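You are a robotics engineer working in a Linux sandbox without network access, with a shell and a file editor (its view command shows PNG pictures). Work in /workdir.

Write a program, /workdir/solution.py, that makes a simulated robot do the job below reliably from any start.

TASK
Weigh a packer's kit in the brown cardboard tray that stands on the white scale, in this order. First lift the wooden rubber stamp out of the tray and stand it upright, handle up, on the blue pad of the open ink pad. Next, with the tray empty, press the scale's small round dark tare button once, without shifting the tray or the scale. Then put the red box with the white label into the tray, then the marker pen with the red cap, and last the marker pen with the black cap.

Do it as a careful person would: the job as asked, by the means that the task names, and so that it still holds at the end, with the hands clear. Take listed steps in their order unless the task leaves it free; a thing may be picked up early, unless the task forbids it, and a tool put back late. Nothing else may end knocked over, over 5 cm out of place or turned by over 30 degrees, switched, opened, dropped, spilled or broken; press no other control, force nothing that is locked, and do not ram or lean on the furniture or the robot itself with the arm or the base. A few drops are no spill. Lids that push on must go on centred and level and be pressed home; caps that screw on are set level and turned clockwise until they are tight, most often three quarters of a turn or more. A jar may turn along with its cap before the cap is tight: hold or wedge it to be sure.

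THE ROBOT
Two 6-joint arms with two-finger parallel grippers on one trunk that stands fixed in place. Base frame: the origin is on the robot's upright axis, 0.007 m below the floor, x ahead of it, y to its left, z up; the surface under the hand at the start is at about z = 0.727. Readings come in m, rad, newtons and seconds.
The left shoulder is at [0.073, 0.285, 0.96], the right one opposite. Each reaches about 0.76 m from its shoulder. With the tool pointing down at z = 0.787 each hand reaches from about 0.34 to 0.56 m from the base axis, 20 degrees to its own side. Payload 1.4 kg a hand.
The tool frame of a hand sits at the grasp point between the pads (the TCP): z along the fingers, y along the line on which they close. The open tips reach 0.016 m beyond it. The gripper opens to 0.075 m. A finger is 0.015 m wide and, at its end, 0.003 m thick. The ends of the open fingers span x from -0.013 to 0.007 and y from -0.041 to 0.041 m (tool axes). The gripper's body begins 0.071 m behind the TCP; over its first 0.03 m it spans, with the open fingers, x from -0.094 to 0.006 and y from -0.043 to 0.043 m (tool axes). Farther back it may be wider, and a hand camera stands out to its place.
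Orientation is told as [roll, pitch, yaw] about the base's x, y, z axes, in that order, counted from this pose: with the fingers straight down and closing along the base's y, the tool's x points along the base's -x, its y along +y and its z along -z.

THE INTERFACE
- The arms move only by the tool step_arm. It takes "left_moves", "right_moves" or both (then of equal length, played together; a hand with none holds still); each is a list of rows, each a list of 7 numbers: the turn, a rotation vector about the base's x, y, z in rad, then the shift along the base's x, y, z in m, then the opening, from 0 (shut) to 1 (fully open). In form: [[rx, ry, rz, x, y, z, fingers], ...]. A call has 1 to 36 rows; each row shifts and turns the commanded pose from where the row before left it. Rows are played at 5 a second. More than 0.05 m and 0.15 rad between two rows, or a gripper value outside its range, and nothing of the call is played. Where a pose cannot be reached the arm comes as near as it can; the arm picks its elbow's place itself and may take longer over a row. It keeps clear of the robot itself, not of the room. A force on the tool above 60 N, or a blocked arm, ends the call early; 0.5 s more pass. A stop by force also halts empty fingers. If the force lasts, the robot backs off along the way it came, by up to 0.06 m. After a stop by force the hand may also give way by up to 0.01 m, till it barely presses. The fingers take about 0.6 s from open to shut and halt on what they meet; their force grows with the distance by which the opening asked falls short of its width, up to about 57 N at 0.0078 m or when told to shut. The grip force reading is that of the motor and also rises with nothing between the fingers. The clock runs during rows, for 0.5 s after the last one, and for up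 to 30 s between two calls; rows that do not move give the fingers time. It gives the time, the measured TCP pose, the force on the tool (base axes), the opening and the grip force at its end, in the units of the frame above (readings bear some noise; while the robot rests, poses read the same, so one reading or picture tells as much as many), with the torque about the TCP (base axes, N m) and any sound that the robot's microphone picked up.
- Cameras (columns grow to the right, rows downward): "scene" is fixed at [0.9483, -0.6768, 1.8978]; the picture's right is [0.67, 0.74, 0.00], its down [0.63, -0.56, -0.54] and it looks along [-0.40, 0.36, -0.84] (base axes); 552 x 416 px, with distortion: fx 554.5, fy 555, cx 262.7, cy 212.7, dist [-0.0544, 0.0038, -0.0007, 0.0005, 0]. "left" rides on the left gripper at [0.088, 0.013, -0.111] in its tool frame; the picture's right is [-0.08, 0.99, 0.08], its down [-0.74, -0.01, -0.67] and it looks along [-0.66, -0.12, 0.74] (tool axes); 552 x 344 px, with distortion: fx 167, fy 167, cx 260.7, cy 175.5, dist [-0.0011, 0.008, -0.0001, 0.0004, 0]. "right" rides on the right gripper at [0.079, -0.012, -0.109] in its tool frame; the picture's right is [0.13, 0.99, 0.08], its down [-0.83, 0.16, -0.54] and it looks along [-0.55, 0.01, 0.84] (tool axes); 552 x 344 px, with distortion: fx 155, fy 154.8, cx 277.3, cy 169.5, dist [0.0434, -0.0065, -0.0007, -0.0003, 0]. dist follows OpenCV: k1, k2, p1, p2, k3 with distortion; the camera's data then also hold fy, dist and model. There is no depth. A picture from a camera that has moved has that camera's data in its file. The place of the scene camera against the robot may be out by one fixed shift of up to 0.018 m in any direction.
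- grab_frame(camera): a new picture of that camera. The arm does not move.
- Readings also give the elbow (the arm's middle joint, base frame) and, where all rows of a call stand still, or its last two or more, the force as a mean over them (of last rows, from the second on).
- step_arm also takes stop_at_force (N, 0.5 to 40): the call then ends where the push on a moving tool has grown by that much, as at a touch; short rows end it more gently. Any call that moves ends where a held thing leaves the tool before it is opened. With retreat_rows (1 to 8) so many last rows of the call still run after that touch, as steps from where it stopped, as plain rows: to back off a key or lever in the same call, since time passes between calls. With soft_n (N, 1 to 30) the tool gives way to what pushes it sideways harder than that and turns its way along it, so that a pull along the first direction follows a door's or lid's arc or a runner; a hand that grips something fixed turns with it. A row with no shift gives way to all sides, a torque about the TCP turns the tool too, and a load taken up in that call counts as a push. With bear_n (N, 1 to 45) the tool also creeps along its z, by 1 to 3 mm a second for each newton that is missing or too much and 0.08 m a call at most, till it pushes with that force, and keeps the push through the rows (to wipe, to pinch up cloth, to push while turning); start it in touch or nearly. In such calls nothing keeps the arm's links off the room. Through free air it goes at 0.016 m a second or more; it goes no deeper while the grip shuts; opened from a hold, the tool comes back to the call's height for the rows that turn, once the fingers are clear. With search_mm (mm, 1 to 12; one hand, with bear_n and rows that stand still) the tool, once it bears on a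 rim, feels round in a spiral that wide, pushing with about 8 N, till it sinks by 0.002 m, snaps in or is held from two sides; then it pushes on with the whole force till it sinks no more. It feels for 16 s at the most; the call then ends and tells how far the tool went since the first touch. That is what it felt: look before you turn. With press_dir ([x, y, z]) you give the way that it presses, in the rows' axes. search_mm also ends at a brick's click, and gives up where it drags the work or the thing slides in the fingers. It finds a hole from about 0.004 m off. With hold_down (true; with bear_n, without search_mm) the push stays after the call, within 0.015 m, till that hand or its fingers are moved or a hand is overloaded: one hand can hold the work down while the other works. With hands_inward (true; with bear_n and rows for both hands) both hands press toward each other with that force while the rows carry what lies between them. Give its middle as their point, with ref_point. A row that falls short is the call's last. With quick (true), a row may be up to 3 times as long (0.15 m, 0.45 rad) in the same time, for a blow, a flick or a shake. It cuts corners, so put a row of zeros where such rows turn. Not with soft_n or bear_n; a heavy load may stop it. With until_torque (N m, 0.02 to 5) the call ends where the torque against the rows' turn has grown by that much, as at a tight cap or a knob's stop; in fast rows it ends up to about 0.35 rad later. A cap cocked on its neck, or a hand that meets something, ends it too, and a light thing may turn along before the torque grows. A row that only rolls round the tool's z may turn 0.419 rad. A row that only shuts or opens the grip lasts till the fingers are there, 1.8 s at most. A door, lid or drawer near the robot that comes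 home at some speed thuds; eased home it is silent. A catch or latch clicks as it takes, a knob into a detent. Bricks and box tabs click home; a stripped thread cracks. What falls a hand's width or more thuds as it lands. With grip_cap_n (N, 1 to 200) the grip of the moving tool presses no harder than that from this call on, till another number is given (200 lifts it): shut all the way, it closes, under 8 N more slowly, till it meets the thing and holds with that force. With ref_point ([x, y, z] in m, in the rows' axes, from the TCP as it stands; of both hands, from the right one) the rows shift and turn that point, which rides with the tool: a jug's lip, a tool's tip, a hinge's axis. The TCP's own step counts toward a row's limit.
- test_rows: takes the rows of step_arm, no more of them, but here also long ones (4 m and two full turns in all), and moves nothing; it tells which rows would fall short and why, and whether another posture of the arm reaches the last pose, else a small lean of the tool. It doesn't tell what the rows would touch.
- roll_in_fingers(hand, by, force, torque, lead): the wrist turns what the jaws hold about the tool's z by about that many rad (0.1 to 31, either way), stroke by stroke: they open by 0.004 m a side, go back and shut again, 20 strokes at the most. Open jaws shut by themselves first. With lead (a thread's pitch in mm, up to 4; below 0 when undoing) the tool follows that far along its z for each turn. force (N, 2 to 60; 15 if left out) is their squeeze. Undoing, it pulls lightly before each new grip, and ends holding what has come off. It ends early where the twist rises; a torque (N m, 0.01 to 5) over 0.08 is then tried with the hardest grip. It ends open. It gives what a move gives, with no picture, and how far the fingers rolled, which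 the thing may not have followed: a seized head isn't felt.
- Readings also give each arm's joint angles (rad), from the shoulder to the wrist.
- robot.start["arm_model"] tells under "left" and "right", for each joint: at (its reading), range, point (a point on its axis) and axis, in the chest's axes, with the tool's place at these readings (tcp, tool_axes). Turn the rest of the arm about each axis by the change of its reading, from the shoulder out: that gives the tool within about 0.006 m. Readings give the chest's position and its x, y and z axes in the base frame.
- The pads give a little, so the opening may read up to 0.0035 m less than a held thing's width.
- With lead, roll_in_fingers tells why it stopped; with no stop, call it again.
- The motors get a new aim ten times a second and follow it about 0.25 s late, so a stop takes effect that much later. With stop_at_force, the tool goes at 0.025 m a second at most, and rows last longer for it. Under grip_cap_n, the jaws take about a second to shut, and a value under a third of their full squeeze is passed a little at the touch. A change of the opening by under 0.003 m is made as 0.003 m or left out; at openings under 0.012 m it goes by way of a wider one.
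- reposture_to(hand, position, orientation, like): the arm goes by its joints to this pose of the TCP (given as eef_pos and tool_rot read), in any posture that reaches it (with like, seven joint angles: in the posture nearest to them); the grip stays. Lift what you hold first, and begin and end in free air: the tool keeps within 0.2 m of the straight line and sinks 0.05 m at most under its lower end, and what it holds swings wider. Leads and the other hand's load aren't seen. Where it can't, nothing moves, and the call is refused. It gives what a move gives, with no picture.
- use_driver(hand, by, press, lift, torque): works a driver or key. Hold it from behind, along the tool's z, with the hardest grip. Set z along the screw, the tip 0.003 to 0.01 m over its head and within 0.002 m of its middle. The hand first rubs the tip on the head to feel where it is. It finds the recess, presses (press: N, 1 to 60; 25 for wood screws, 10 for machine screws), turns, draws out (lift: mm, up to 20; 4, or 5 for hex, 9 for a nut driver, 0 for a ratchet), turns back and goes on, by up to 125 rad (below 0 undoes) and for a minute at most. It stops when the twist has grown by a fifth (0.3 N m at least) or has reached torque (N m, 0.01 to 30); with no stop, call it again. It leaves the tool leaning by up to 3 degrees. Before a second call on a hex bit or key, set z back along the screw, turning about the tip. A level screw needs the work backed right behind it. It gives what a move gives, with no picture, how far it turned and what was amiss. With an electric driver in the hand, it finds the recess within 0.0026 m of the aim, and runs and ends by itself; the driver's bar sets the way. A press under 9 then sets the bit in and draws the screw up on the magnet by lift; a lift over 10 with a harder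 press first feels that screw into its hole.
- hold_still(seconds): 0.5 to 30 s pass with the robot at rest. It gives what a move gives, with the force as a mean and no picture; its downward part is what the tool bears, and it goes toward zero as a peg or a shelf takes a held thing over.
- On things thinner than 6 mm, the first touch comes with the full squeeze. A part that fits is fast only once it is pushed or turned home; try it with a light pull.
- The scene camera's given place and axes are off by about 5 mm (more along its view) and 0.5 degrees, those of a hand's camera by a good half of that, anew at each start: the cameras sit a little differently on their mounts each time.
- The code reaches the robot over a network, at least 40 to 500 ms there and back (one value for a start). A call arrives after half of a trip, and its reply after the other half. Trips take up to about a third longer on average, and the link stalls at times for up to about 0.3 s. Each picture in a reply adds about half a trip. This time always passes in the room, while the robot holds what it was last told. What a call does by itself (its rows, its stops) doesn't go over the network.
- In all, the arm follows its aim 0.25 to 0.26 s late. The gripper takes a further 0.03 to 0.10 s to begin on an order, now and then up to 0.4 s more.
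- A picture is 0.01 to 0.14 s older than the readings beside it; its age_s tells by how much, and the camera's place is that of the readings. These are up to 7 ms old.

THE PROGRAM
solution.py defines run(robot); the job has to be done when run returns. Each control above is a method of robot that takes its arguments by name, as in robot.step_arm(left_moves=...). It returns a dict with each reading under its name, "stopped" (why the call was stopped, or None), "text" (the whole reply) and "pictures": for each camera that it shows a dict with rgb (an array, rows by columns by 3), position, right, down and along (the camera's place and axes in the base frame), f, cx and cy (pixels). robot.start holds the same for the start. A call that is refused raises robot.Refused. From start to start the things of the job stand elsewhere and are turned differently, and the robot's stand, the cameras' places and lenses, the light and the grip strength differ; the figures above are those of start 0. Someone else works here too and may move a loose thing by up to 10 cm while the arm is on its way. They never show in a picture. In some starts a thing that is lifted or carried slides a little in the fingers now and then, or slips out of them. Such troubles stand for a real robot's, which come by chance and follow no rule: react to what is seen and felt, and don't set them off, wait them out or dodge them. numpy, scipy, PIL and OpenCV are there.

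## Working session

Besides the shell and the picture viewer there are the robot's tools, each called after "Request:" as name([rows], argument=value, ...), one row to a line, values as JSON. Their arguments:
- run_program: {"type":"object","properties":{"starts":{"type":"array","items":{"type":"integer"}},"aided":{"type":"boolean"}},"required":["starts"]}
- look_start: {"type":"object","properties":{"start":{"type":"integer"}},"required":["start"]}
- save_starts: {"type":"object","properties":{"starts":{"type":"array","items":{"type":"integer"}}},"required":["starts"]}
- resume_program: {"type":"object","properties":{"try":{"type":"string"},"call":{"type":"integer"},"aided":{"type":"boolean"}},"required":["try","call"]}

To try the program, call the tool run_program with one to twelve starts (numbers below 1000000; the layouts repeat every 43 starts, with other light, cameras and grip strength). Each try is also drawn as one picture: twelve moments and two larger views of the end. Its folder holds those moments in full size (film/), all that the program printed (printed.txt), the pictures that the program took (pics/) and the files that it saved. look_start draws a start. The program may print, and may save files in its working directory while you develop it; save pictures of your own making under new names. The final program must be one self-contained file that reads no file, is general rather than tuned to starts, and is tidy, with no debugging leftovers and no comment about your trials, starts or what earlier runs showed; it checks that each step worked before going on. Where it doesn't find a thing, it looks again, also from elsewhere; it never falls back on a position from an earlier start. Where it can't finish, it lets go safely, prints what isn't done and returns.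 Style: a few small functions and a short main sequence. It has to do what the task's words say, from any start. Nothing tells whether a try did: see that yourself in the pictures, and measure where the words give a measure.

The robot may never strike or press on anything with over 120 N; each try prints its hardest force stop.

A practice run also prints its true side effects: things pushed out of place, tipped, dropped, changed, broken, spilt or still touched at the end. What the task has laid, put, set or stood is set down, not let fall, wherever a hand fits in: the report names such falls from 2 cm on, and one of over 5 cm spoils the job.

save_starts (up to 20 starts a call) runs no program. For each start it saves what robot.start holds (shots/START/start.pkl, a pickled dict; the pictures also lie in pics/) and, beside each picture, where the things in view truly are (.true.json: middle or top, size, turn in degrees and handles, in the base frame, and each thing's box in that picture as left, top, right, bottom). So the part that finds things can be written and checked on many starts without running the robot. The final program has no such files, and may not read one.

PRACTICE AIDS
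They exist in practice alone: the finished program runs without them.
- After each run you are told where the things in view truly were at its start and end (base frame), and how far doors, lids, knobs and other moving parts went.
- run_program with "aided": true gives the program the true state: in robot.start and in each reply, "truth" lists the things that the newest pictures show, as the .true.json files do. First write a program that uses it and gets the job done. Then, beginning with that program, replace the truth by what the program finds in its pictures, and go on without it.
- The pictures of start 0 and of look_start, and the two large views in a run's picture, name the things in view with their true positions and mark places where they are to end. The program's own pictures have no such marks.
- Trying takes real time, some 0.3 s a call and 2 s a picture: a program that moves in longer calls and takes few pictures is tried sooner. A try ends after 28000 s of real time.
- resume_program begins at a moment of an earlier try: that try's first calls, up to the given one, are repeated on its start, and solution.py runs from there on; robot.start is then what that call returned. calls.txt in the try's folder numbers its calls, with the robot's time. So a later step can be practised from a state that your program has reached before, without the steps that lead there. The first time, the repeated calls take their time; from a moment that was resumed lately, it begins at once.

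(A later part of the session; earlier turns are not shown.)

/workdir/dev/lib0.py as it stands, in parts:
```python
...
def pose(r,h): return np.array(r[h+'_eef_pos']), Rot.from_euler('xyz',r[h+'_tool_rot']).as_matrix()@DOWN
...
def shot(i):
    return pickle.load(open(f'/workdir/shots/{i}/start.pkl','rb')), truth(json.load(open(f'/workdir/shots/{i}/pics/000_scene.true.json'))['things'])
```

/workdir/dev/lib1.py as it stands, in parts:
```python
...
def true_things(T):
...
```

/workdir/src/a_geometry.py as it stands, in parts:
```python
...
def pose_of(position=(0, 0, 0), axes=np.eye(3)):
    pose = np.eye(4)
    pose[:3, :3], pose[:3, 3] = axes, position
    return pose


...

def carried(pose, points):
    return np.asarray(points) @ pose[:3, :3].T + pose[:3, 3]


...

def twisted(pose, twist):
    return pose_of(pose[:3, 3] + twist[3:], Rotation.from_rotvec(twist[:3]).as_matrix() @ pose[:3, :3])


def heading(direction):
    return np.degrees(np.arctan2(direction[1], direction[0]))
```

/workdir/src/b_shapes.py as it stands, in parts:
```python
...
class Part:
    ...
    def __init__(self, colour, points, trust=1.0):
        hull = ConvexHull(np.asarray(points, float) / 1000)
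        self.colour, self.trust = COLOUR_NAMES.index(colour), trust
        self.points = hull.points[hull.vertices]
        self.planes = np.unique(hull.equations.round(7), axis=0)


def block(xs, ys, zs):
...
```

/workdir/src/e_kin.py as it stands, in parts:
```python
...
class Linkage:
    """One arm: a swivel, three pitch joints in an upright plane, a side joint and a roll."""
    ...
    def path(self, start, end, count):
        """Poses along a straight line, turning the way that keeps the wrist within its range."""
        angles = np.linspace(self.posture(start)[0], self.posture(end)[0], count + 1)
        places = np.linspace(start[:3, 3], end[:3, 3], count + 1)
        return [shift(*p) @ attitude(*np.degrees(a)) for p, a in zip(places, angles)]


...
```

```bash
cd /workdir && cat dev/lib0.py dev/lib1.py dev/e2.py dev/exphead2.py dev/mkexp.sh dev/tile.py; cat solution.py | tail -80
```

```text
import numpy as np,cv2,pickle,json,sys
from scipy.spatial.transform import Rotation as Rot
sys.path.insert(0,'/workdir/dev')
from tile import tile
np.set_printoptions(suppress=True,precision=4,linewidth=160)
DOWN=np.diag([-1.,1,-1])
def pose(r,h): return np.array(r[h+'_eef_pos']), Rot.from_euler('xyz',r[h+'_tool_rot']).as_matrix()@DOWN
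def proj(p,X):
    R=np.array([p['right'],p['down'],p['along']]); c=(np.asarray(X)-p['position'])@R.T
    x,y=c[...,0]/c[...,2],c[...,1]/c[...,2]; k1,k2,p1,p2,k3=p.get('dist',[0]*5); r2=x*x+y*y
    d=1+r2*(k1+r2*(k2+r2*k3))
    return np.stack([p['f']*(x*d+2*p1*x*y+p2*(r2+2*x*x))+p['cx'],p.get('fy',p['f'])*(y*d+p1*(r2+2*y*y)+2*p2*x*y)+p['cy']],-1)
def warp(p,X,g=1.0):
    u=proj(p,X).astype(np.float32)
    im=cv2.remap(p['rgb'][...,::-1].copy(),u[...,0],u[...,1],cv2.INTER_CUBIC)
    return (255*(im/255.)**g).astype(np.uint8)
def truth(things):
    o={}; pens=[]
    for x in things:
        n=x['name']
        if n=='packing scale tare button': o['button']=x; continue
        if 'top' in x and n=='ink pad': o['blue']=x; continue
        if n=='marker pen': pens.append(x); continue
        k={'rubber stamp':'stamp','sealed box of zip bags':'box','packing tray':'tray','packing scale':'scale','ink pad':'pad'}.get(n)
        if k: o[k]=x
    for k,x in zip(('red pen','black pen'),pens): o[k]=x
    return o
def shot(i):
    return pickle.load(open(f'/workdir/shots/{i}/start.pkl','rb')), truth(json.load(open(f'/workdir/shots/{i}/pics/000_scene.true.json'))['things'])
from lib0 import *
import glob
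for f in sorted(glob.glob('/workdir/src/*.py')): exec(compile(open(f).read(),f,'exec'),globals())
def true_things(T):
    o={}
    def P(c,yaw): return shift(*c)@turn('z',yaw)
    if 'tray' in T: t=T['tray']; o['tray']=P([*t['centre'][:2],t['foot_top_z'][0]],t['yaw'])
    if 'scale' in T: t=T['scale']; o['scale']=P([*t['centre'][:2],t['foot_top_z'][1]],t['yaw']+180)@shift(y=-.026)
    if 'blue' in T: o['ink pad']=P(T['blue']['top'],T['blue']['yaw'])
    for k in ('stamp','box','red pen','black pen'):
        if k in T: o[k]=P(T[k]['centre'],T[k]['yaw'])
    return o
def hand_things(tool,gap): return {'finger +':tool@shift(y=gap/2),'finger -':tool@shift(y=-gap/2),'palm':tool}
def tool_of(r,h):
    p,R=pose(r,h); return pose_of(p,R)
def draw(view,things,rgb,s=2,names=None,reach=None):
    im=cv2.resize(rgb[...,::-1],None,fx=s,fy=s,interpolation=cv2.INTER_CUBIC)
    for n in names or things:
        for u in view.project(visible_edges(view,n,things)[0]):
            cv2.circle(im,tuple(np.round(((u+.5)*s-.5)*8).astype(int)),5,(0,255,0),-1,cv2.LINE_AA,3)
    return im
def fit_group(view,things,names,pivot,sig,reaches=(24,16,10,6,4,3,2,2),extra=()):
    """move the named things rigidly; returns the 4x4 motion"""
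    M=np.eye(4); base=shift(*pivot); tw=np.zeros(6); things=dict(things); orig=dict(things)
    for reach in reaches:
        E=[edge_misses(view,n,things,reach) for n in names]
        p,g,m,w=(np.concatenate(c) for c in zip(*E))
        J=np.hstack([np.cross(p-pivot-tw[3:],g),g]); d=np.zeros(6); Pi=np.diag(1/np.array(sig)**2)
        for _ in range(5):
            ww=w/(1+((m-J@d)/(reach/4))**2)
            d=np.linalg.solve((J.T*ww)@J+Pi,(J.T*ww)@m-Pi@tw)
        tw=twist_between(base,twisted(twisted(base,tw),d)); M=twisted(base,tw)@inverse(base)
        for n in [*names,*extra]: things[n]=M@orig[n]
    return M,np.sqrt(np.sum(ww*(m-J@d)**2)/ww.sum()),ww.sum()
from lib1 import *
import time
H={'tray':.018,'scale':.018,'ink pad':.014,'box':.0175,'red pen':.009,'black pen':.009,'stamp':.061}
R={}
for i in range(int(sys.argv[1]),int(sys.argv[2])):
    s,T=shot(i); TH=true_things(T); v=View(s['pictures']['scene']); z=.72
    mid=v.eye+v.pose[:3,2]*(z-v.eye[2])/v.pose[2,2]
    v.balance(mid+[.1,0,0],{}); th={}; t0=time.time(); sc={}
    for n in H:
        if n in('scale','stamp'): st,reach=th['tray']@shift(z=H[n]-.018),.04
        else: st,reach=shift(.45,mid[1],z+H[n]),.6
        a,p=search(v,n,st,th,reach,range(0,360,15),.004 if reach>.1 else .0025)
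        sc[n],th[n]=search(v,n,p,th,.02,range(0,360,10))
        th,_=fit(v,th,[([n],shift(*th[n][:3,3]),(.01,.01,10,10,10,.01))],(4,3,2))
    c=shift(*th['tray'][:3,3]); ray=unit(c[:3,3]-v.eye); e=unit(np.cross(ray,UP)); c[:3,:3]=np.column_stack([e,np.cross(ray,e),ray])
    th,_=fit(v,th,[([n],shift(*th[n][:3,3]),(.01,.01,10,50,50,.01)) for n in th]+[(list(th),c,(.01,.01,.01,.01,.01,50))],(3,2,2))
    M=TH['tray'][:3,3]-th['tray'][:3,3]; o=''
    for n in H:
        d=(th[n][:3,3]+M-TH[n][:3,3])*1000; per=180 if n in('tray','stamp') else 360
        a=(heading(th[n][:3,0])-heading(TH[n][:3,0])+per/2)%per-per/2; g=agreement(v,n,th)
        R.setdefault(n,[]).append([np.linalg.norm(d),abs(a),sc[n],g])
        if np.linalg.norm(d)>8 or abs(a)>6: o+=f' {n} {d.round()} {a:.0f} {sc[n]:.2f} {g:.2f}'
    if o: print(i,(M*1000).round(),o,'%.1fs'%(time.time()-t0))
for n in R: print(n,*np.percentile(R[n],[0,10,50,90,100],axis=0).T.round(2))
import pickle
LOG=[]
np.set_printoptions(suppress=True,precision=4,linewidth=200)
def truth(things):
    o={}; pens=[]
    for x in things:
        n=x['name']
        if n=='packing scale tare button': o['button']=x; continue
        if 'top' in x and n=='ink pad': o['blue']=x; continue
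        if n=='marker pen': pens.append(x); continue
        k={'rubber stamp':'stamp','sealed box of zip bags':'box','packing tray':'tray','packing scale':'scale','ink pad':'pad'}.get(n)
        if k: o[k]=x
    for k,x in zip(('red pen','black pen'),pens): o[k]=x
    return o
def tool_of(r,h): return shift(*r[h+'_eef_pos'])@turn('xyz',np.degrees(r[h+'_tool_rot']))@FINGERS_DOWN
class X:
    def __init__(s,robot):
        s.robot=robot; s.r=robot.start; LOG.append(('start',None,robot.start))
        s.K={h:Linkage(s.r['arm_model'][h],s.r['chest position']) for h in ('left','right')}
        s.TH=true_things(truth(s.r['truth']))
    def go(s,h,T,g=1,v=0.035,quiet=True,**k):
        c=tool_of(s.r,h); K=s.K[h]
        n=min(34,int(max(np.linalg.norm(T[:3,3]-c[:3,3])/v,np.abs(K.posture(T)[0]-K.posture(c)[0]).sum()/0.13))+1)
        P=K.path(c,T,n)
        return s.rows(h,[[*twist_between(a,b),g] for a,b in zip(P,P[1:])]+[[0]*6+[g]]*2,quiet,**k)
    def rows(s,h,rows,quiet=False,**k):
        r=s.r=s.robot.step_arm(**{h+'_moves':rows},**k)
        if not quiet or r['stopped']: print(' rows',k,r[h+'_eef_pos'],r[h+'_tool_rot'],r[h+'_force'],r.get(h+'_mean force'),r[h+'_finger_gap'],r[h+'_grip_force'],r['stopped'],r['time_s'],[(a,b) for a,b in r.items() if not a.startswith(('left_','right_','chest','time','text','pic','truth','stopped')) and 'allow' not in a])
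        LOG.append(('rows',(h,rows),r)); return r
    def look(s,*cs):
        for c in cs:
            r=s.robot.grab_frame(camera=c); LOG.append(('look',(c,s.r),r))
        return r
    def true_tool(s,h):
        r=s.look(h); TH=s.TH
        v=View(r['pictures'][h]); tool=tool_of(s.r,h); th={**TH,**hand_things(tool,s.r[h+'_finger_gap'])}
        v.balance(TH['tray'][:3,3]-.018*UP+[.1,0,0],th)
        M,rms,n=fit_group(v,th,[n for n in TH if n!='stamp'],tool[:3,3],[.07]*3+[.01]*3,extra=[n for n in TH if n=='stamp'])
        if not hasattr(s,h):
            F,frms,fn=fit_group(v,{**th,**{k:M@TH[k] for k in TH}},['finger +','finger -'],v.eye,[.005]*3+[.003]*3,(8,6,4,2,2),extra=['palm'])
            setattr(s,h,inverse(tool)@F@tool)
        return inverse(M)@tool@getattr(s,h)
    def servo(s,h,T,g,n=3):
        for i in range(n):
            t=s.true_tool(h); print(' servo err',(twist_between(t,T)*([57.3]*3+[1000]*3)).round(1))
            s.go(h,tool_of(s.r,h)@inverse(t)@T,g)
    def save(s): pickle.dump(LOG,open('log.pkl','wb'))
#!/bin/bash
cd /workdir; (cat src/a_*.py src/b_*.py src/c_*.py src/e_*.py; sed -n '/^def true_things/,/^def hand_things/p' dev/lib1.py; sed -n '/^def fit_group/,/return M,/p' dev/lib1.py; cat dev/exphead2.py -) > solution.py
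import cv2,numpy as np,sys
def tile(ims,cols,out,s=1.0):
    ims=[cv2.resize(i,None,fx=s,fy=s,interpolation=cv2.INTER_CUBIC if s>1 else cv2.INTER_AREA) if s!=1 else i for i in ims]
    h=max(i.shape[0] for i in ims); w=max(i.shape[1] for i in ims)
    rows=-(-len(ims)//cols); o=np.zeros((rows*h,cols*w,3),np.uint8)
    for k,i in enumerate(ims): o[k//cols*h:k//cols*h+i.shape[0],k%cols*w:k%cols*w+i.shape[1]]=i
    cv2.imwrite(out,o)
if __name__=='__main__':
    ims=[]
    for f in sys.argv[3:]:
        i=cv2.imread(f); cv2.putText(i,f.split('/')[-1][:-4],(4,14),0,0.45,(0,255,255),1); ims.append(i)
    tile(ims,int(sys.argv[1]),'view/t.png',float(sys.argv[2]))
    def __init__(s,robot):
        s.robot=robot; s.r=robot.start; LOG.append(('start',None,robot.start))
        s.K={h:Linkage(s.r['arm_model'][h],s.r['chest position']) for h in ('left','right')}
        s.TH=true_things(truth(s.r['truth']))
    def go(s,h,T,g=1,v=0.035,quiet=True,**k):
        c=tool_of(s.r,h); K=s.K[h]
        n=min(34,int(max(np.linalg.norm(T[:3,3]-c[:3,3])/v,np.abs(K.posture(T)[0]-K.posture(c)[0]).sum()/0.13))+1)
        P=K.path(c,T,n)
        return s.rows(h,[[*twist_between(a,b),g] for a,b in zip(P,P[1:])]+[[0]*6+[g]]*2,quiet,**k)
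    def rows(s,h,rows,quiet=False,**k):
        r=s.r=s.robot.step_arm(**{h+'_moves':rows},**k)
        if not quiet or r['stopped']: print(' rows',k,r[h+'_eef_pos'],r[h+'_tool_rot'],r[h+'_force'],r.get(h+'_mean force'),r[h+'_finger_gap'],r[h+'_grip_force'],r['stopped'],r['time_s'],[(a,b) for a,b in r.items() if not a.startswith(('left_','right_','chest','time','text','pic','truth','stopped')) and 'allow' not in a])
        LOG.append(('rows',(h,rows),r)); return r
    def look(s,*cs):
        for c in cs:
            r=s.robot.grab_frame(camera=c); LOG.append(('look',(c,s.r),r))
        return r
    def true_tool(s,h):
        r=s.look(h); TH=s.TH
        v=View(r['pictures'][h]); tool=tool_of(s.r,h); th={**TH,**hand_things(tool,s.r[h+'_finger_gap'])}
        v.balance(TH['tray'][:3,3]-.018*UP+[.1,0,0],th)
        M,rms,n=fit_group(v,th,[n for n in TH if n!='stamp'],tool[:3,3],[.07]*3+[.01]*3,extra=[n for n in TH if n=='stamp'])
        if not hasattr(s,h):
            F,frms,fn=fit_group(v,{**th,**{k:M@TH[k] for k in TH}},['finger +','finger -'],v.eye,[.005]*3+[.003]*3,(8,6,4,2,2),extra=['palm'])
            setattr(s,h,inverse(tool)@F@tool)
        return inverse(M)@tool@getattr(s,h)
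    def servo(s,h,T,g,n=3):
        for i in range(n):
            t=s.true_tool(h); print(' servo err',(twist_between(t,T)*([57.3]*3+[1000]*3)).round(1))
            s.go(h,tool_of(s.r,h)@inverse(t)@T,g)
    def save(s): pickle.dump(LOG,open('log.pkl','wb'))
import re
def run(robot):
    x=X(robot); TH=x.TH
    park={'left':shift(.27,.42,.97)@FINGERS_DOWN,'right':shift(.27,-.42,.97)@FINGERS_DOWN}
    def tr(*ns):
        T=truth(x.look('scene')['truth'])
        print('  TRUTH',[(n,T[n].get('centre'),T[n].get('yaw'),T[n].get('tilt'),T[n].get('now')) for n in ns if n in T])
    x.go('left',park['left'])
    h='right'
    x.go(h,shift(.38,-.3,.88)@FINGERS_DOWN); c=tool_of(x.r,h)
    for y in (-.5,-.3,-.1,.0):
      for z in (.73,.8,.88):
        o=[]
        for pitch,a in ((0,0),(0,45),(0,90),(0,-90),(-15,0),(-15,90),(15,0)):
            T=shift(.34,y,z)@attitude(0,pitch,0,a); T2=shift(-.25)@T
            r=robot.test_rows(right_moves=[[*twist_between(c,T),1],[*twist_between(T,T2),1]]); t=r.get('right hand would fall short','')
            m=re.search(r'row 2: (.*?)short by ([\d.]+)',t)
            o.append('%s %.3f'%('B' if 'body' in m[1] else 'j',.09+float(m[2])) if m and not t.startswith('row 1') else '-')
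        print(y,z,o)
    G=shift(*TH['stamp'][:3,3])@shift(z=.019)@FINGERS_DOWN@shift(x=.004)
    x.go(h,shift(z=.06)@G); x.servo(h,shift(z=.045)@G,1,2); x.servo(h,G,1,2)
    x.rows(h,[[0]*7]*3,grip_cap_n=20); x.look(h)
    x.rows(h,[[0,0,0,0,0,.015,0]]*5+[[0]*7]*2); x.look(h); tr('stamp')
    TH.pop('stamp'); P=shift(.48,-.42,G[2,3]-.022)@FINGERS_DOWN
    x.go(h,shift(z=.095)@P,0,quiet=False); tr('stamp'); x.go(h,shift(z=.03)@P,0)
    x.rows(h,[[0,0,0,0,0,-.005,0]]*14,stop_at_force=4); tr('stamp')
    x.rows(h,[[0]*6+[.8]]*3); x.rows(h,[[0,0,0,0,0,.02,.8]]*4); tr('stamp')
    print('WALL')
    TR=TH['tray']
    for z,a in ((.025,0),(.008,0),(.008,-90)):
        W=TR@turn('z',a)@shift(0,.02 if not a else 0,z+.016)@turn('z',-a)@FINGERS_DOWN; d=(TR@turn('z',a))[:3,1]
        x.go(h,shift(z=.08)@W,0); x.go(h,W,0); x.servo(h,W,0,1)
        x.rows(h,[[0,0,0,*(d*.014),0]]+[[0]*7]*2,True)
        for i in range(18):
            r=x.rows(h,[[0,0,0,*(d*.003),0]]+[[0]*7]*2,True); T=truth(x.look(h)['truth']); TH['tray']=true_things(T)['tray']
            moved=(TH['tray']-TR)[:3,3]@d*1000
            if moved>1.5: break
        print(z,a,'   tool in tray',((inverse(TH['tray'])@x.true_tool(h))[:3,3]*1000).round(1),'moved %.1f'%moved)
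        TR=TH['tray']
        x.rows(h,[[0,0,0,*(d*-.02),0]]+[[0,0,0,0,0,.02,0]]*5,True)
    print('BOX')
    G=max([TH['box']@turn('z',a)@shift(z=.0175-.002)@FINGERS_DOWN for a in (90,-90)],key=x.K[h].room)
    x.go(h,shift(z=.1)@G); x.go(h,shift(z=.05)@G); TH['box']=true_things(truth(x.look(h)['truth']))['box']
    G=max([TH['box']@turn('z',a)@shift(z=.0175-.002)@FINGERS_DOWN for a in (90,-90)],key=x.K[h].room)
    x.servo(h,shift(z=.028)@G,1,3); x.servo(h,G,1,2)
    x.rows(h,[[0]*7]*3,grip_cap_n=12); x.rows(h,[[0,0,0,0,0,.015,0]]*3+[[0]*7]*2); x.look(h); tr('box')
    x.rows(h,[[0,0,0,0,0,-.005,0]]*14,stop_at_force=5); x.look(h); tr('box')
    x.rows(h,[[0]*6+[1]]*3); x.rows(h,[[0,0,0,0,0,.02,1]]*5); tr('box')
    x.save()
```

View /workdir/start0/pics/000_scene.png

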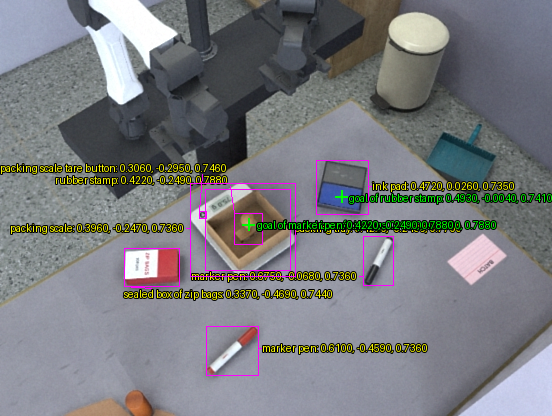

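```bash
cd /workdir && ls runs/008_start0 runs/008_start0/pics | head -100 && cat runs/008_start0/printed.txt | cut -c1-260 | tail -50; python -c "
import json;print(json.dumps(json.load(open('shots/0/pics/000_scene.true.json'))))"
```

```text
runs/008_start0:
calls.txt
film
film.png
log.pkl
pics
printed.txt
solution.py

runs/008_start0/pics:
000_left.json
000_left.png
000_right.json
000_right.png
000_scene.json
000_scene.png
092_right.json
092_right.png
095_right.json
095_right.png
097_right.json
097_right.png
099_right.json
099_right.png
103_right.json
103_right.png
106_right.json
106_right.png
107_scene.json
107_scene.png
109_scene.json
109_scene.png
112_scene.json
112_scene.png
115_scene.json
115_scene.png
119_right.json
119_right.png
123_right.json
123_right.png
126_right.json
126_right.png
128_right.json
128_right.png
130_right.json
130_right.png
132_right.json
132_right.png
135_right.json
135_right.png
136_right.json
136_right.png
141_right.json
141_right.png
145_right.json
145_right.png
146_right.json
146_right.png
151_right.json
151_right.png
156_right.json
156_right.png
157_right.json
157_right.png
162_right.json
162_right.png
163_right.json
163_right.png
165_right.json
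165_right.png
168_right.json
168_right.png
170_right.json
170_right.png
172_right.json
172_right.png
177_right.json
177_right.png
178_scene.json
178_scene.png
180_right.json
180_right.png
181_scene.json
181_scene.png
184_scene.json
184_scene.png
-0.5 0.73 ['-', 'B 0.182', 'j 0.336', 'B 0.183', '-', 'j 0.298', '-']
-0.5 0.8 ['-', 'B 0.182', 'j 0.336', '-', '-', 'j 0.298', '-']
-0.5 0.88 ['-', '-', 'j 0.336', '-', '-', 'j 0.298', '-']
-0.3 0.73 ['B 0.264', 'B 0.235', 'B 0.225', 'B 0.225', 'B 0.223', 'B 0.209', 'B 0.292']
-0.3 0.8 ['B 0.213', 'B 0.211', 'B 0.226', 'B 0.225', 'B 0.189', 'B 0.207', 'B 0.231']
-0.3 0.88 ['B 0.220', 'B 0.160', 'B 0.187', 'B 0.189', 'B 0.186', 'B 0.172', 'B 0.254']
-0.1 0.73 ['B 0.264', 'B 0.234', 'B 0.225', 'j 0.341', 'B 0.221', 'B 0.209', 'B 0.292']
-0.1 0.8 ['B 0.169', 'B 0.211', 'B 0.226', 'j 0.341', 'B 0.170', 'B 0.207', 'B 0.184']
-0.1 0.88 ['-', '-', '-', 'j 0.341', '-', 'B 0.131', '-']
0.0 0.73 ['B 0.264', 'B 0.234', 'B 0.225', '-', 'B 0.221', 'B 0.209', 'B 0.293']
0.0 0.8 ['B 0.169', 'B 0.211', 'B 0.226', '-', 'B 0.170', 'B 0.207', 'B 0.184']
0.0 0.88 ['-', '-', '-', '-', '-', 'B 0.131', 'B 0.113']
 servo err [ -0.9  -0.9   4.9  -2.    5.5 -18.5]
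 servo err [-0.   0.5  0.3 -2.8 -2.5 -1.6]
 servo err [  0.3  -0.1  -0.3  -0.2  -1.1 -43.6]
 servo err [-0.2  0.6 -0.4 -1.  -0.6 -2.5]
 rows {'grip_cap_n': 20} [0.4159, -0.2495, 0.8011] [-0.021, 0.0, 0.078] [1.9, 1.7, 0.8] [-0.75, 0.22, 0.58] 0.0294 17.0 None 35.5 []
 rows {} [0.4126, -0.2498, 0.8675] [-0.023, 0.025, 0.08] [0.0, -0.8, -3.1] [0.09, 0.29, -3.0] 0.0294 16.3 None 37.9 []
  TRUTH [('stamp', [0.418, -0.25, 0.854], 85.0, 1, None)]
 rows {} [0.4821, -0.4208, 0.89] [-0.009, -0.026, 0.0] [-7.5, 2.0, -1.6] [-8.65, 2.0, -1.44] 0.0294 16.7 None 40.7 []
  TRUTH [('stamp', [0.489, -0.419, 0.877], 81.0, 2, None)]
 rows {'stop_at_force': 4} [0.4797, -0.4193, 0.8015] [0.007, 0.007, -0.002] [-6.2, 1.5, -0.3] None 0.0294 17.1 stopped in row 5 (right hand): the force on the tool changed by as much as was asked; the commanded pose now lies on the row's line, as far along as 
  TRUTH [('stamp', [0.486, -0.417, 0.788], 81.0, 2, None)]
 rows {} [0.4795, -0.4191, 0.803] [0.007, 0.011, 0.0] [-4.9, 1.2, -0.4] [-5.45, 1.19, -0.38] 0.0606 0.0 None 46.1 []
 rows {} [0.4782, -0.4195, 0.8757] [0.012, 0.026, -0.002] [-6.6, 1.9, -2.4] None 0.0606 0.2 None 47.6 []
  TRUTH [('stamp', [0.487, -0.418, 0.766], 75.0, 0, None)]
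WALL
 servo err [-1.3 -0.3  5.   0.   4.9 -8.6]
0.025 0    tool in tray [-0.8 51.8 33.2] moved 3.1
 servo err [-0.5 -0.2  4.  -3.3  3.4 -3.1]
0.008 0    tool in tray [-2.8 22.6 21.2] moved 7.1
 servo err [-0.7 -0.5  4.7 -1.8  2.3 -2.8]
0.008 -90    tool in tray [ 8.2  3.1 21.1] moved 2.0
BOX
 servo err [ -3.7   0.3   4.3  -0.9   1.2 -24.1]
 servo err [ 1.9  0.2  0.9  0.1 -0.   1.1]
 servo err [ 0.7 -0.7 -1.   2.3 -2.7  2.4]
 servo err [  0.2  -0.1  -0.3  -1.2   0.2 -28. ]
 rows {} [0.3417, -0.4725, 0.7784] [-0.016, 0.018, 0.988] [1.1, -0.2, 2.5] None 0.0746 0.1 stopped in row 2 (right hand): the force on the tool passed its limit at 60 N (the readings are from after the stop); the commanded pose is now the measured one 98.5 [('
 servo err [  0.2  -0.1  -0.3  -3.3   1.2 -18.1]
 rows {'grip_cap_n': 12} [0.3398, -0.4735, 0.7766] [-0.019, 0.024, 0.983] [-2.3, 3.3, 14.1] [-1.13, 2.27, 12.33] 0.007 2.0 None 106.2 [('stops so far', '1, the hardest at 60 N')]
 rows {} [0.3337, -0.4712, 0.7993] [0.002, 0.028, 0.982] [0.3, -0.3, -0.9] [0.01, 1.01, -2.57] 0.0 0.0 None 107.9 [('stops so far', '1, the hardest at 60 N')]
  TRUTH [('box', [0.349, -0.482, 0.744], -38.0, 0, None)]
 rows {'stop_at_force': 5} [0.3406, -0.4734, 0.779] [-0.023, 0.019, 0.983] [-0.9, 0.6, 1.1] None 0.0 0.1 stopped in row 8 (right hand): the force on the tool changed by as much as was asked; the commanded pose now lies on the row's line, as far along as the to
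  TRUTH [('box', [0.349, -0.482, 0.744], -38.0, 0, None)]
 rows {} [0.341, -0.4732, 0.7792] [-0.023, 0.019, 0.983] [-1.8, 1.0, 0.8] [-1.86, 0.85, 0.82] 0.0749 0.1 None 113.2 [('stops so far', '1, the hardest at 60 N')]
 rows {} [0.3389, -0.4721, 0.8734] [-0.01, 0.021, 0.983] [0.1, 0.4, -3.4] None 0.0749 0.1 None 114.9 [('stops so far', '1, the hardest at 60 N')]
  TRUTH [('box', [0.349, -0.482, 0.744], -38.0, 0, None)]
{"time_s": 0.0, "things": [{"name": "rubber stamp", "centre": [0.422, -0.249, 0.788], "size": [0.062, 0.032, 0.078], "yaw": 85.0, "tilt": 0, "foot_top_z": [0.749, 0.827], "handles": [[0.422, -0.249, 0.81]], "box": [234, 213, 262, 244]}, {"name": "ink pad", "top": [0.493, -0.004, 0.741], "size": [0.096, 0.058], "yaw": 35.0}, {"name": "packing scale tare button", "centre": [0.306, -0.295, 0.746], "handles": [[0.306, -0.295, 0.747]], "moves": "slides", "axis": [0.0, 0.0, -1.0], "now": -0.0, "shut_open": [0.0, 0.002], "box": [199, 211, 206, 218]}, {"name": "sealed box of zip bags", "centre": [0.337, -0.469, 0.744], "size": [0.07, 0.12, 0.035], "yaw": -38.0, "tilt": 0, "foot_top_z": [0.727, 0.762], "box": [124, 248, 179, 286]}, {"name": "packing tray", "centre": [0.422, -0.249, 0.77], "size": [0.15, 0.13, 0.05], "yaw": 85.0, "tilt": 0, "foot_top_z": [0.745, 0.795], "box": [205, 189, 290, 270]}, {"name": "marker pen", "centre": [0.61, -0.459, 0.736], "size": [0.135, 0.02, 0.018], "yaw": 92.0, "tilt": 0, "foot_top_z": [0.727, 0.745], "box": [206, 326, 258, 375]}, {"name": "marker pen", "centre": [0.675, -0.068, 0.736], "size": [0.135, 0.02, 0.018], "yaw": -72.0, "tilt": 0, "foot_top_z": [0.727, 0.745], "box": [363, 236, 393, 285]}, {"name": "packing scale", "centre": [0.396, -0.247, 0.736], "size": [0.17, 0.22, 0.018], "yaw": -95.0, "tilt": 0, "foot_top_z": [0.727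, 0.745], "box": [190, 183, 295, 276]}, {"name": "ink pad", "centre": [0.472, 0.026, 0.735], "size": [0.11, 0.144, 0.016], "yaw": 35.0, "tilt": 0, "foot_top_z": [0.727, 0.743], "box": [316, 160, 368, 214]}]}
```

```bash
cd /workdir && cd runs/008_start0/pics && cd /workdir && python dev/tile.py 3 1 runs/008_start0/pics/{000_left,000_right,092_right,099_right,106_right,119_right,168_right,170_right,172_right}.png; python - <<'E'
import pickle
L=pickle.load(open('/workdir/runs/008_start0/log.pkl','rb'))
for k,a,r in L:
    if k=='rows' and r['stopped']: print(r['text'],'\n')
E
```

```text
time_s: 44.4
left_eef_pos: [0.2672, 0.4186, 0.9713]
left_tool_rot: [0.009, 0.009, 0.0]
left_force: [0.1, -0.1, -0.3]
left_wrist_torque: [0.04, 0.0, -0.02]
left_finger_gap: 0.0749
left_grip_force: 0.0
left_joint angles: [-0.435, 0.024, 0.0, 1.836, 1.283, 1.583, -0.435]
left_elbow: [0.084, 0.3109, 1.224]
right_eef_pos: [0.4797, -0.4193, 0.8015]
right_tool_rot: [0.007, 0.007, -0.002]
right_force: [-6.2, 1.5, -0.3]
right_wrist_torque: [-0.01, 0.0, -0.03]
right_finger_gap: 0.0294
right_grip_force: 17.1
right_joint angles: [-0.253, 0.97, 0.0, 1.112, 1.068, 1.566, -0.253]
right_elbow: [0.29, -0.3602, 1.109]
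right joints allow a turn about the tool's z of: [2.269, -1.745]
chest position: [0.0001, 0.0001, 0.9599]
chest axes: [[1.0, 0.0, 0.0], [0.0, 1.0, 0.0], [0.0, 0.0, 1.0]]
stopped in row 5 (right hand): the force on the tool changed by as much as was asked; the commanded pose now lies on the row's line, as far along as the tool got 

time_s: 98.5
left_eef_pos: [0.2672, 0.4186, 0.9713]
left_tool_rot: [0.009, 0.009, 0.0]
left_force: [0.6, -0.6, 0.1]
left_wrist_torque: [0.0, -0.02, 0.0]
left_finger_gap: 0.0749
left_grip_force: 0.1
left_joint angles: [-0.435, 0.024, 0.0, 1.836, 1.283, 1.583, -0.435]
left_elbow: [0.084, 0.3109, 1.224]
right_eef_pos: [0.3417, -0.4725, 0.7784]
right_tool_rot: [-0.016, 0.018, 0.988]
right_force: [1.1, -0.2, 2.5]
right_wrist_torque: [0.09, 0.07, -0.01]
right_finger_gap: 0.0746
right_grip_force: 0.1
right_joint angles: [-0.408, 0.506, 0.0, 2.059, 0.564, 1.59, -1.396]
right_elbow: [0.1961, -0.359, 1.1911]
right joints allow a turn about the tool's z of: [3.665, -0.524]
chest position: [0.0001, 0.0001, 0.9599]
chest axes: [[1.0, 0.0, 0.0], [0.0, 1.0, -0.0001], [0.0, 0.0001, 1.0]]
stops so far: 1, the hardest at 60 N
stopped in row 2 (right hand): the force on the tool passed its limit at 60 N (the readings are from after the stop); the commanded pose is now the measured one 

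time_s: 110.8
left_eef_pos: [0.2672, 0.4186, 0.9713]
left_tool_rot: [0.009, 0.009, 0.0]
left_force: [0.3, 0.5, -0.4]
left_wrist_torque: [0.03, 0.02, -0.04]
left_finger_gap: 0.0749
left_grip_force: 0.1
left_joint angles: [-0.433, 0.024, 0.0, 1.836, 1.283, 1.583, -0.435]
left_elbow: [0.084, 0.3109, 1.224]
right_eef_pos: [0.3406, -0.4734, 0.779]
right_tool_rot: [-0.023, 0.019, 0.983]
right_force: [-0.9, 0.6, 1.1]
right_wrist_torque: [0.02, 0.02, 0.0]
right_finger_gap: 0.0
right_grip_force: 0.1
right_joint angles: [-0.41, 0.499, 0.0, 2.07, 0.553, 1.593, -1.393]
right_elbow: [0.194, -0.3581, 1.192]
right joints allow a turn about the tool's z of: [3.665, -0.524]
chest position: [0.0001, 0.0001, 0.9599]
chest axes: [[1.0, 0.0, 0.0], [0.0, 1.0, 0.0], [0.0, 0.0, 1.0]]
stops so far: 1, the hardest at 60 N
stopped in row 8 (right hand): the force on the tool changed by as much as was asked; the commanded pose now lies on the row's line, as far along as the tool got 
```

View /workdir/view/t.png

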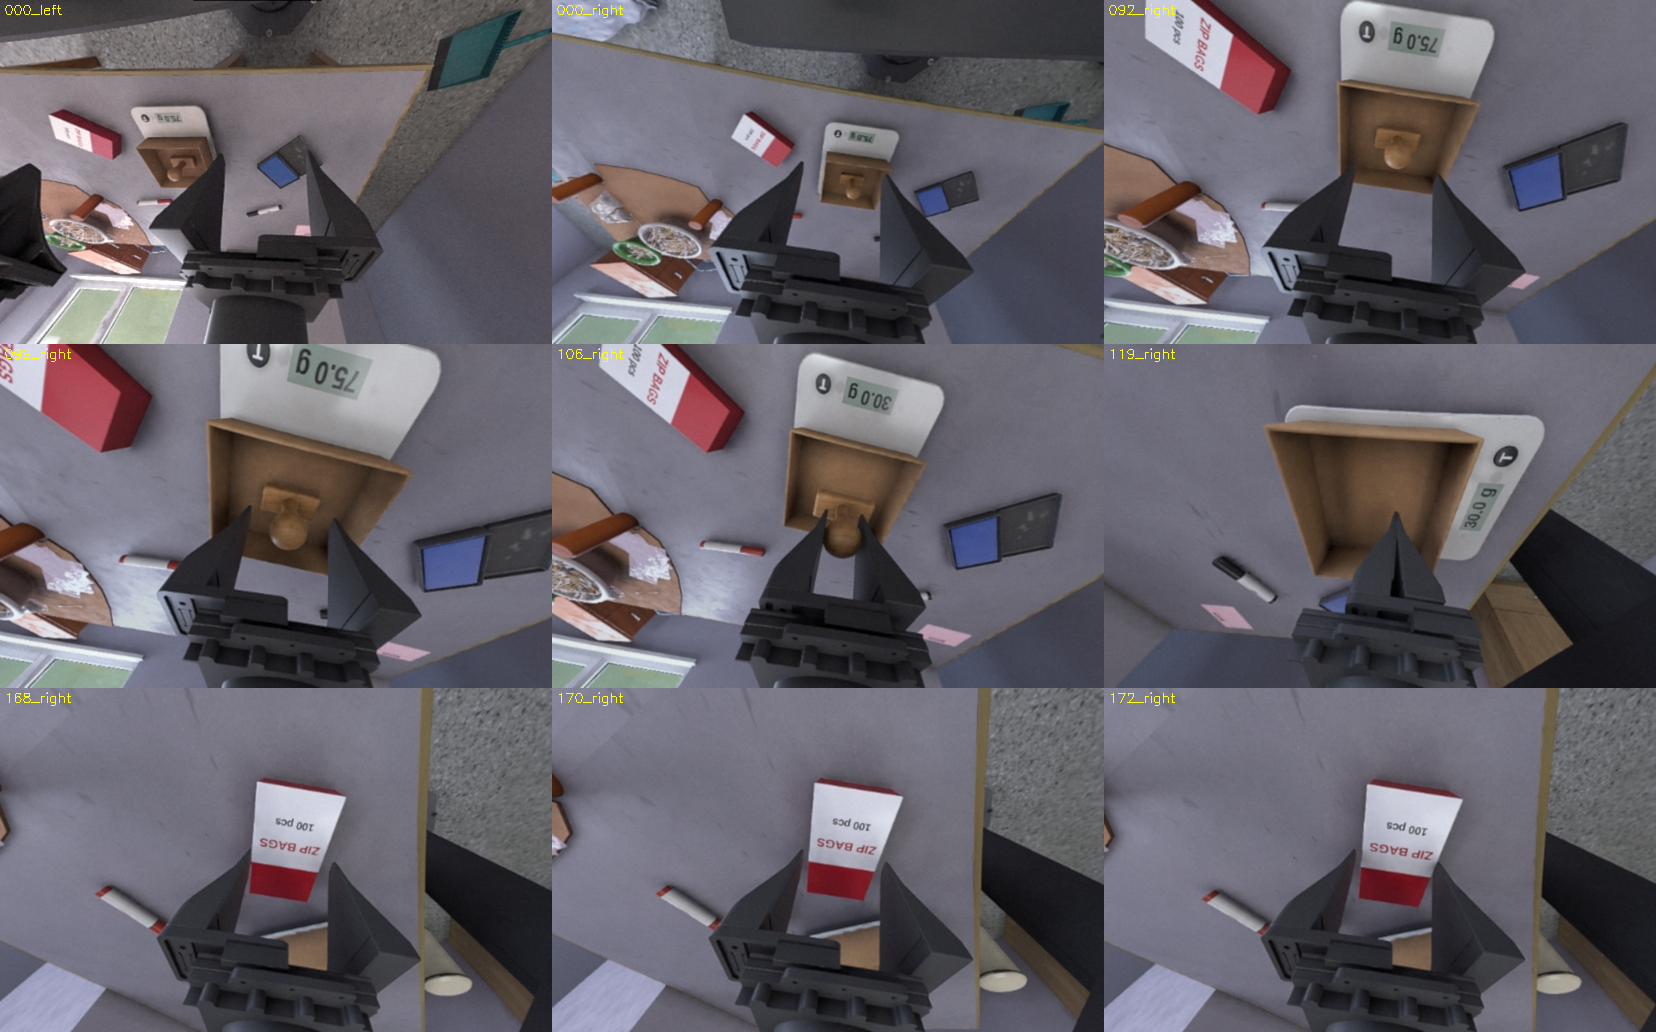

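```bash
cd /workdir && python - <<'E'
import re
p='src/a_geometry.py'; s=open(p).read()
s=s.replace('''def carried(pose, points):
    return np.asarray(points) @ pose[:3, :3].T + pose[:3, 3]
''','''def carried(pose, points):
    return np.asarray(points) @ pose[:3, :3].T + pose[:3, 3]
''')
s=s.replace('''def twisted(pose, twist):
    return pose_of(pose[:3, 3] + twist[3:], Rotation.from_rotvec(twist[:3]).as_matrix() @ pose[:3, :3])
''','''def twisted(poses, twist):
    moved = np.array(poses)
    moved[..., :3, :3] = Rotation.from_rotvec(twist[:3]).as_matrix() @ moved[..., :3, :3]
    moved[..., :3, 3] += twist[3:]
    return moved
''')
open(p,'w').write(s)
p='src/b_shapes.py'; s=open(p).read()
s=s.replace('''        self.planes = np.unique(hull.equations.round(7), axis=0)
''','''        self.planes = np.unique(hull.equations.round(7), axis=0)
        self.facets = hull.points[hull.simplices]
''')
open(p,'w').write(s)
E
python - <<'E'
import sys; sys.path.insert(0,'/workdir/dev')
from lib1 import *
s,T=shot(0); print(s['arm_model']['left']['range']); K=Linkage(s['arm_model']['left'],s['chest position']); print(K.origin,K.shoulder,K.lengths,K.wrist,K.crook)
for i in range(43):
    s,T=shot(i); TH=true_things(T)
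    print(i,' '.join('%s %.2f %5.2f %4.0f|'%(n[:3],*TH[n][:2,3],heading(TH[n][:3,0])) for n in ('tray','ink pad','box','red pen','black pen')))
E
```

```text
[[-2.58309, 3.01942], [-1.53589, 2.05949], [0.0, 0.0], [0.03491, 3.05433], [-1.53589, 1.53589], [0.03491, 3.10669], [-2.05949, 2.05949]]
[0.0601 0.3001 0.9599] 0.020024984394500765 [0.264  0.2522 0.074 ] [-0.044  -0.     -0.1663] 0.23999501184342376
0 tra 0.42 -0.25   85| ink 0.49 -0.00   35| box 0.34 -0.47  -38| red 0.61 -0.46   92| bla 0.68 -0.07  -72|
1 tra 0.35  0.04   81| ink 0.32  0.23 -102| box 0.34 -0.13  133| red 0.54 -0.20 -151| bla 0.50  0.22 -113|
2 tra 0.34  0.01  101| ink 0.28  0.24   90| box 0.33 -0.21  -92| red 0.65 -0.18 -100| bla 0.44  0.27 -138|
3 tra 0.38  0.04   98| ink 0.30  0.24  -13| box 0.37 -0.22  136| red 0.57 -0.19  158| bla 0.49  0.36  -15|
4 tra 0.46 -0.13  111| ink 0.29  0.13 -119| box 0.45 -0.32   49| red 0.62 -0.21   42| bla 0.69  0.10  130|
5 tra 0.40  0.03   87| ink 0.43  0.25  118| box 0.36 -0.24   24| red 0.61 -0.24  -34| bla 0.55  0.34  173|
6 tra 0.44 -0.11   97| ink 0.43  0.18   47| box 0.46 -0.39   12| red 0.66 -0.33 -103| bla 0.65  0.10 -138|
7 tra 0.37  0.02   84| ink 0.34  0.18  -19| box 0.39 -0.14 -111| red 0.53 -0.28 -143| bla 0.55  0.14   87|
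8 tra 0.44  0.05   85| ink 0.38  0.23  -96| box 0.48 -0.22  -98| red 0.59 -0.14   80| bla 0.66  0.17   -6|
9 tra 0.43 -0.22   88| ink 0.37  0.15 -176| box 0.33 -0.40  127| red 0.64 -0.40   62| bla 0.61 -0.10  128|
10 tra 0.52  0.09   75| ink 0.48  0.28   64| box 0.42 -0.23  -40| red 0.59 -0.11 -179| bla 0.68  0.17 -111|
11 tra 0.41 -0.17   80| ink 0.30  0.17 -105| box 0.25 -0.35   86| red 0.52 -0.42  149| bla 0.52  0.03   -2|
12 tra 0.54 -0.07   74| ink 0.43  0.16  -80| box 0.39 -0.35  167| red 0.62 -0.26 -176| bla 0.66  0.06  -21|
13 tra 0.45 -0.13   87| ink 0.38  0.05  -26| box 0.34 -0.32  -69| red 0.66 -0.20  166| bla 0.69  0.15 -107|
14 tra 0.40  0.47  126| ink 0.17  0.50  134| box 0.51  0.29 -125| red 0.59  0.43  -18| bla 0.46  0.78  -62|
15 tra 0.48  0.03   49| ink 0.53  0.24  -10| box 0.24 -0.15  109| red 0.55 -0.25   65| bla 0.69  0.01  145|
16 tra 0.40 -0.07   95| ink 0.36  0.13   -7| box 0.25 -0.28 -124| red 0.57 -0.22  -11| bla 0.56  0.06  -49|
17 tra 0.40 -0.10  102| ink 0.36  0.16 -103| box 0.38 -0.29  -85| red 0.60 -0.39   90| bla 0.58 -0.09  -64|
18 tra 0.39 -0.11   90| ink 0.36  0.13  -46| box 0.30 -0.33  -91| red 0.64 -0.33  -41| bla 0.59  0.01  -38|
19 tra 0.45  0.04   83| ink 0.47  0.26   96| box 0.36 -0.16 -139| red 0.66 -0.27  145| bla 0.68  0.10 -159|
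20 tra 0.40  0.02   80| ink 0.39  0.23  104| box 0.34 -0.27 -113| red 0.57 -0.29 -147| bla 0.51  0.20  113|
21 tra 0.44 -0.09   81| ink 0.42  0.10 -102| box 0.29 -0.28   84| red 0.54 -0.39  161| bla 0.58  0.12  111|
22 tra 0.51 -0.02   84| ink 0.35  0.16  -83| box 0.40 -0.18  174| red 0.66 -0.16 -154| bla 0.69  0.11   96|
23 tra 0.44 -0.10  102| ink 0.34  0.10  141| box 0.32 -0.32 -108| red 0.60 -0.31 -128| bla 0.56  0.13    1|
24 tra 0.44  0.00   79| ink 0.36  0.20  -39| box 0.34 -0.29 -160| red 0.57 -0.28  -47| bla 0.66  0.10  -52|
25 tra 0.46  0.09   91| ink 0.42  0.31  138| box 0.38 -0.15   80| red 0.54 -0.18   54| bla 0.65  0.32  -49|
26 tra 0.43  0.12   90| ink 0.44  0.34  103| box 0.33 -0.11  106| red 0.52 -0.20  -96| bla 0.57  0.34   -1|
27 tra 0.45 -0.17   91| ink 0.46  0.16  113| box 0.40 -0.38 -174| red 0.62 -0.31  123| bla 0.61 -0.11  108|
28 tra 0.54 -0.02   98| ink 0.46  0.18  -42| box 0.41 -0.21 -136| red 0.73 -0.23  146| bla 0.74  0.22 -155|
29 tra 0.46 -0.02   78| ink 0.28  0.21    2| box 0.30 -0.30   17| red 0.64 -0.18  136| bla 0.60  0.10   95|
30 tra 0.54  0.01   97| ink 0.41  0.25 -137| box 0.48 -0.26 -110| red 0.78 -0.24 -150| bla 0.70  0.20  -73|
31 tra 0.41 -0.08   88| ink 0.36  0.20  115| box 0.42 -0.27 -126| red 0.62 -0.38  177| bla 0.54 -0.03  -77|
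32 tra 0.43  0.09  104| ink 0.31  0.26  -54| box 0.48 -0.08   67| red 0.68 -0.13   74| bla 0.64  0.26   15|
33 tra 0.46  0.03   53| ink 0.64  0.15   46| box 0.37 -0.12   19| red 0.56 -0.27  -70| bla 0.66 -0.02  -54|
34 tra 0.44 -0.13   89| ink 0.47  0.22  137| box 0.35 -0.34  118| red 0.70 -0.27 -115| bla 0.69  0.04   68|
35 tra 0.55 -0.04   82| ink 0.40  0.21 -111| box 0.39 -0.27  -20| red 0.79 -0.31   52| bla 0.67  0.19   75|
36 tra 0.45 -0.21   93| ink 0.43  0.08  -64| box 0.30 -0.39   38| red 0.64 -0.41   53| bla 0.71  0.01  -71|
37 tra 0.37 -0.00   81| ink 0.39  0.15    3| box 0.38 -0.19   53| red 0.56 -0.25  -46| bla 0.55  0.29 -174|
38 tra 0.43  0.15   92| ink 0.42  0.35   74| box 0.37 -0.15   81| red 0.60 -0.17  -94| bla 0.62  0.21   56|
39 tra 0.47  0.05   99| ink 0.39  0.19  -14| box 0.38 -0.17  -41| red 0.61 -0.28 -124| bla 0.72  0.29 -178|
40 tra 0.44 -0.12   97| ink 0.38  0.22 -163| box 0.31 -0.35   95| red 0.63 -0.30 -177| bla 0.59  0.05 -140|
41 tra 0.40 -0.22  102| ink 0.37 -0.03  -99| box 0.26 -0.48  -85| red 0.60 -0.36 -123| bla 0.64 -0.11  -48|
42 tra 0.40 -0.18   81| ink 0.34  0.03  -84| box 0.27 -0.40   24| red 0.54 -0.39  116| bla 0.53  0.06   72|
```

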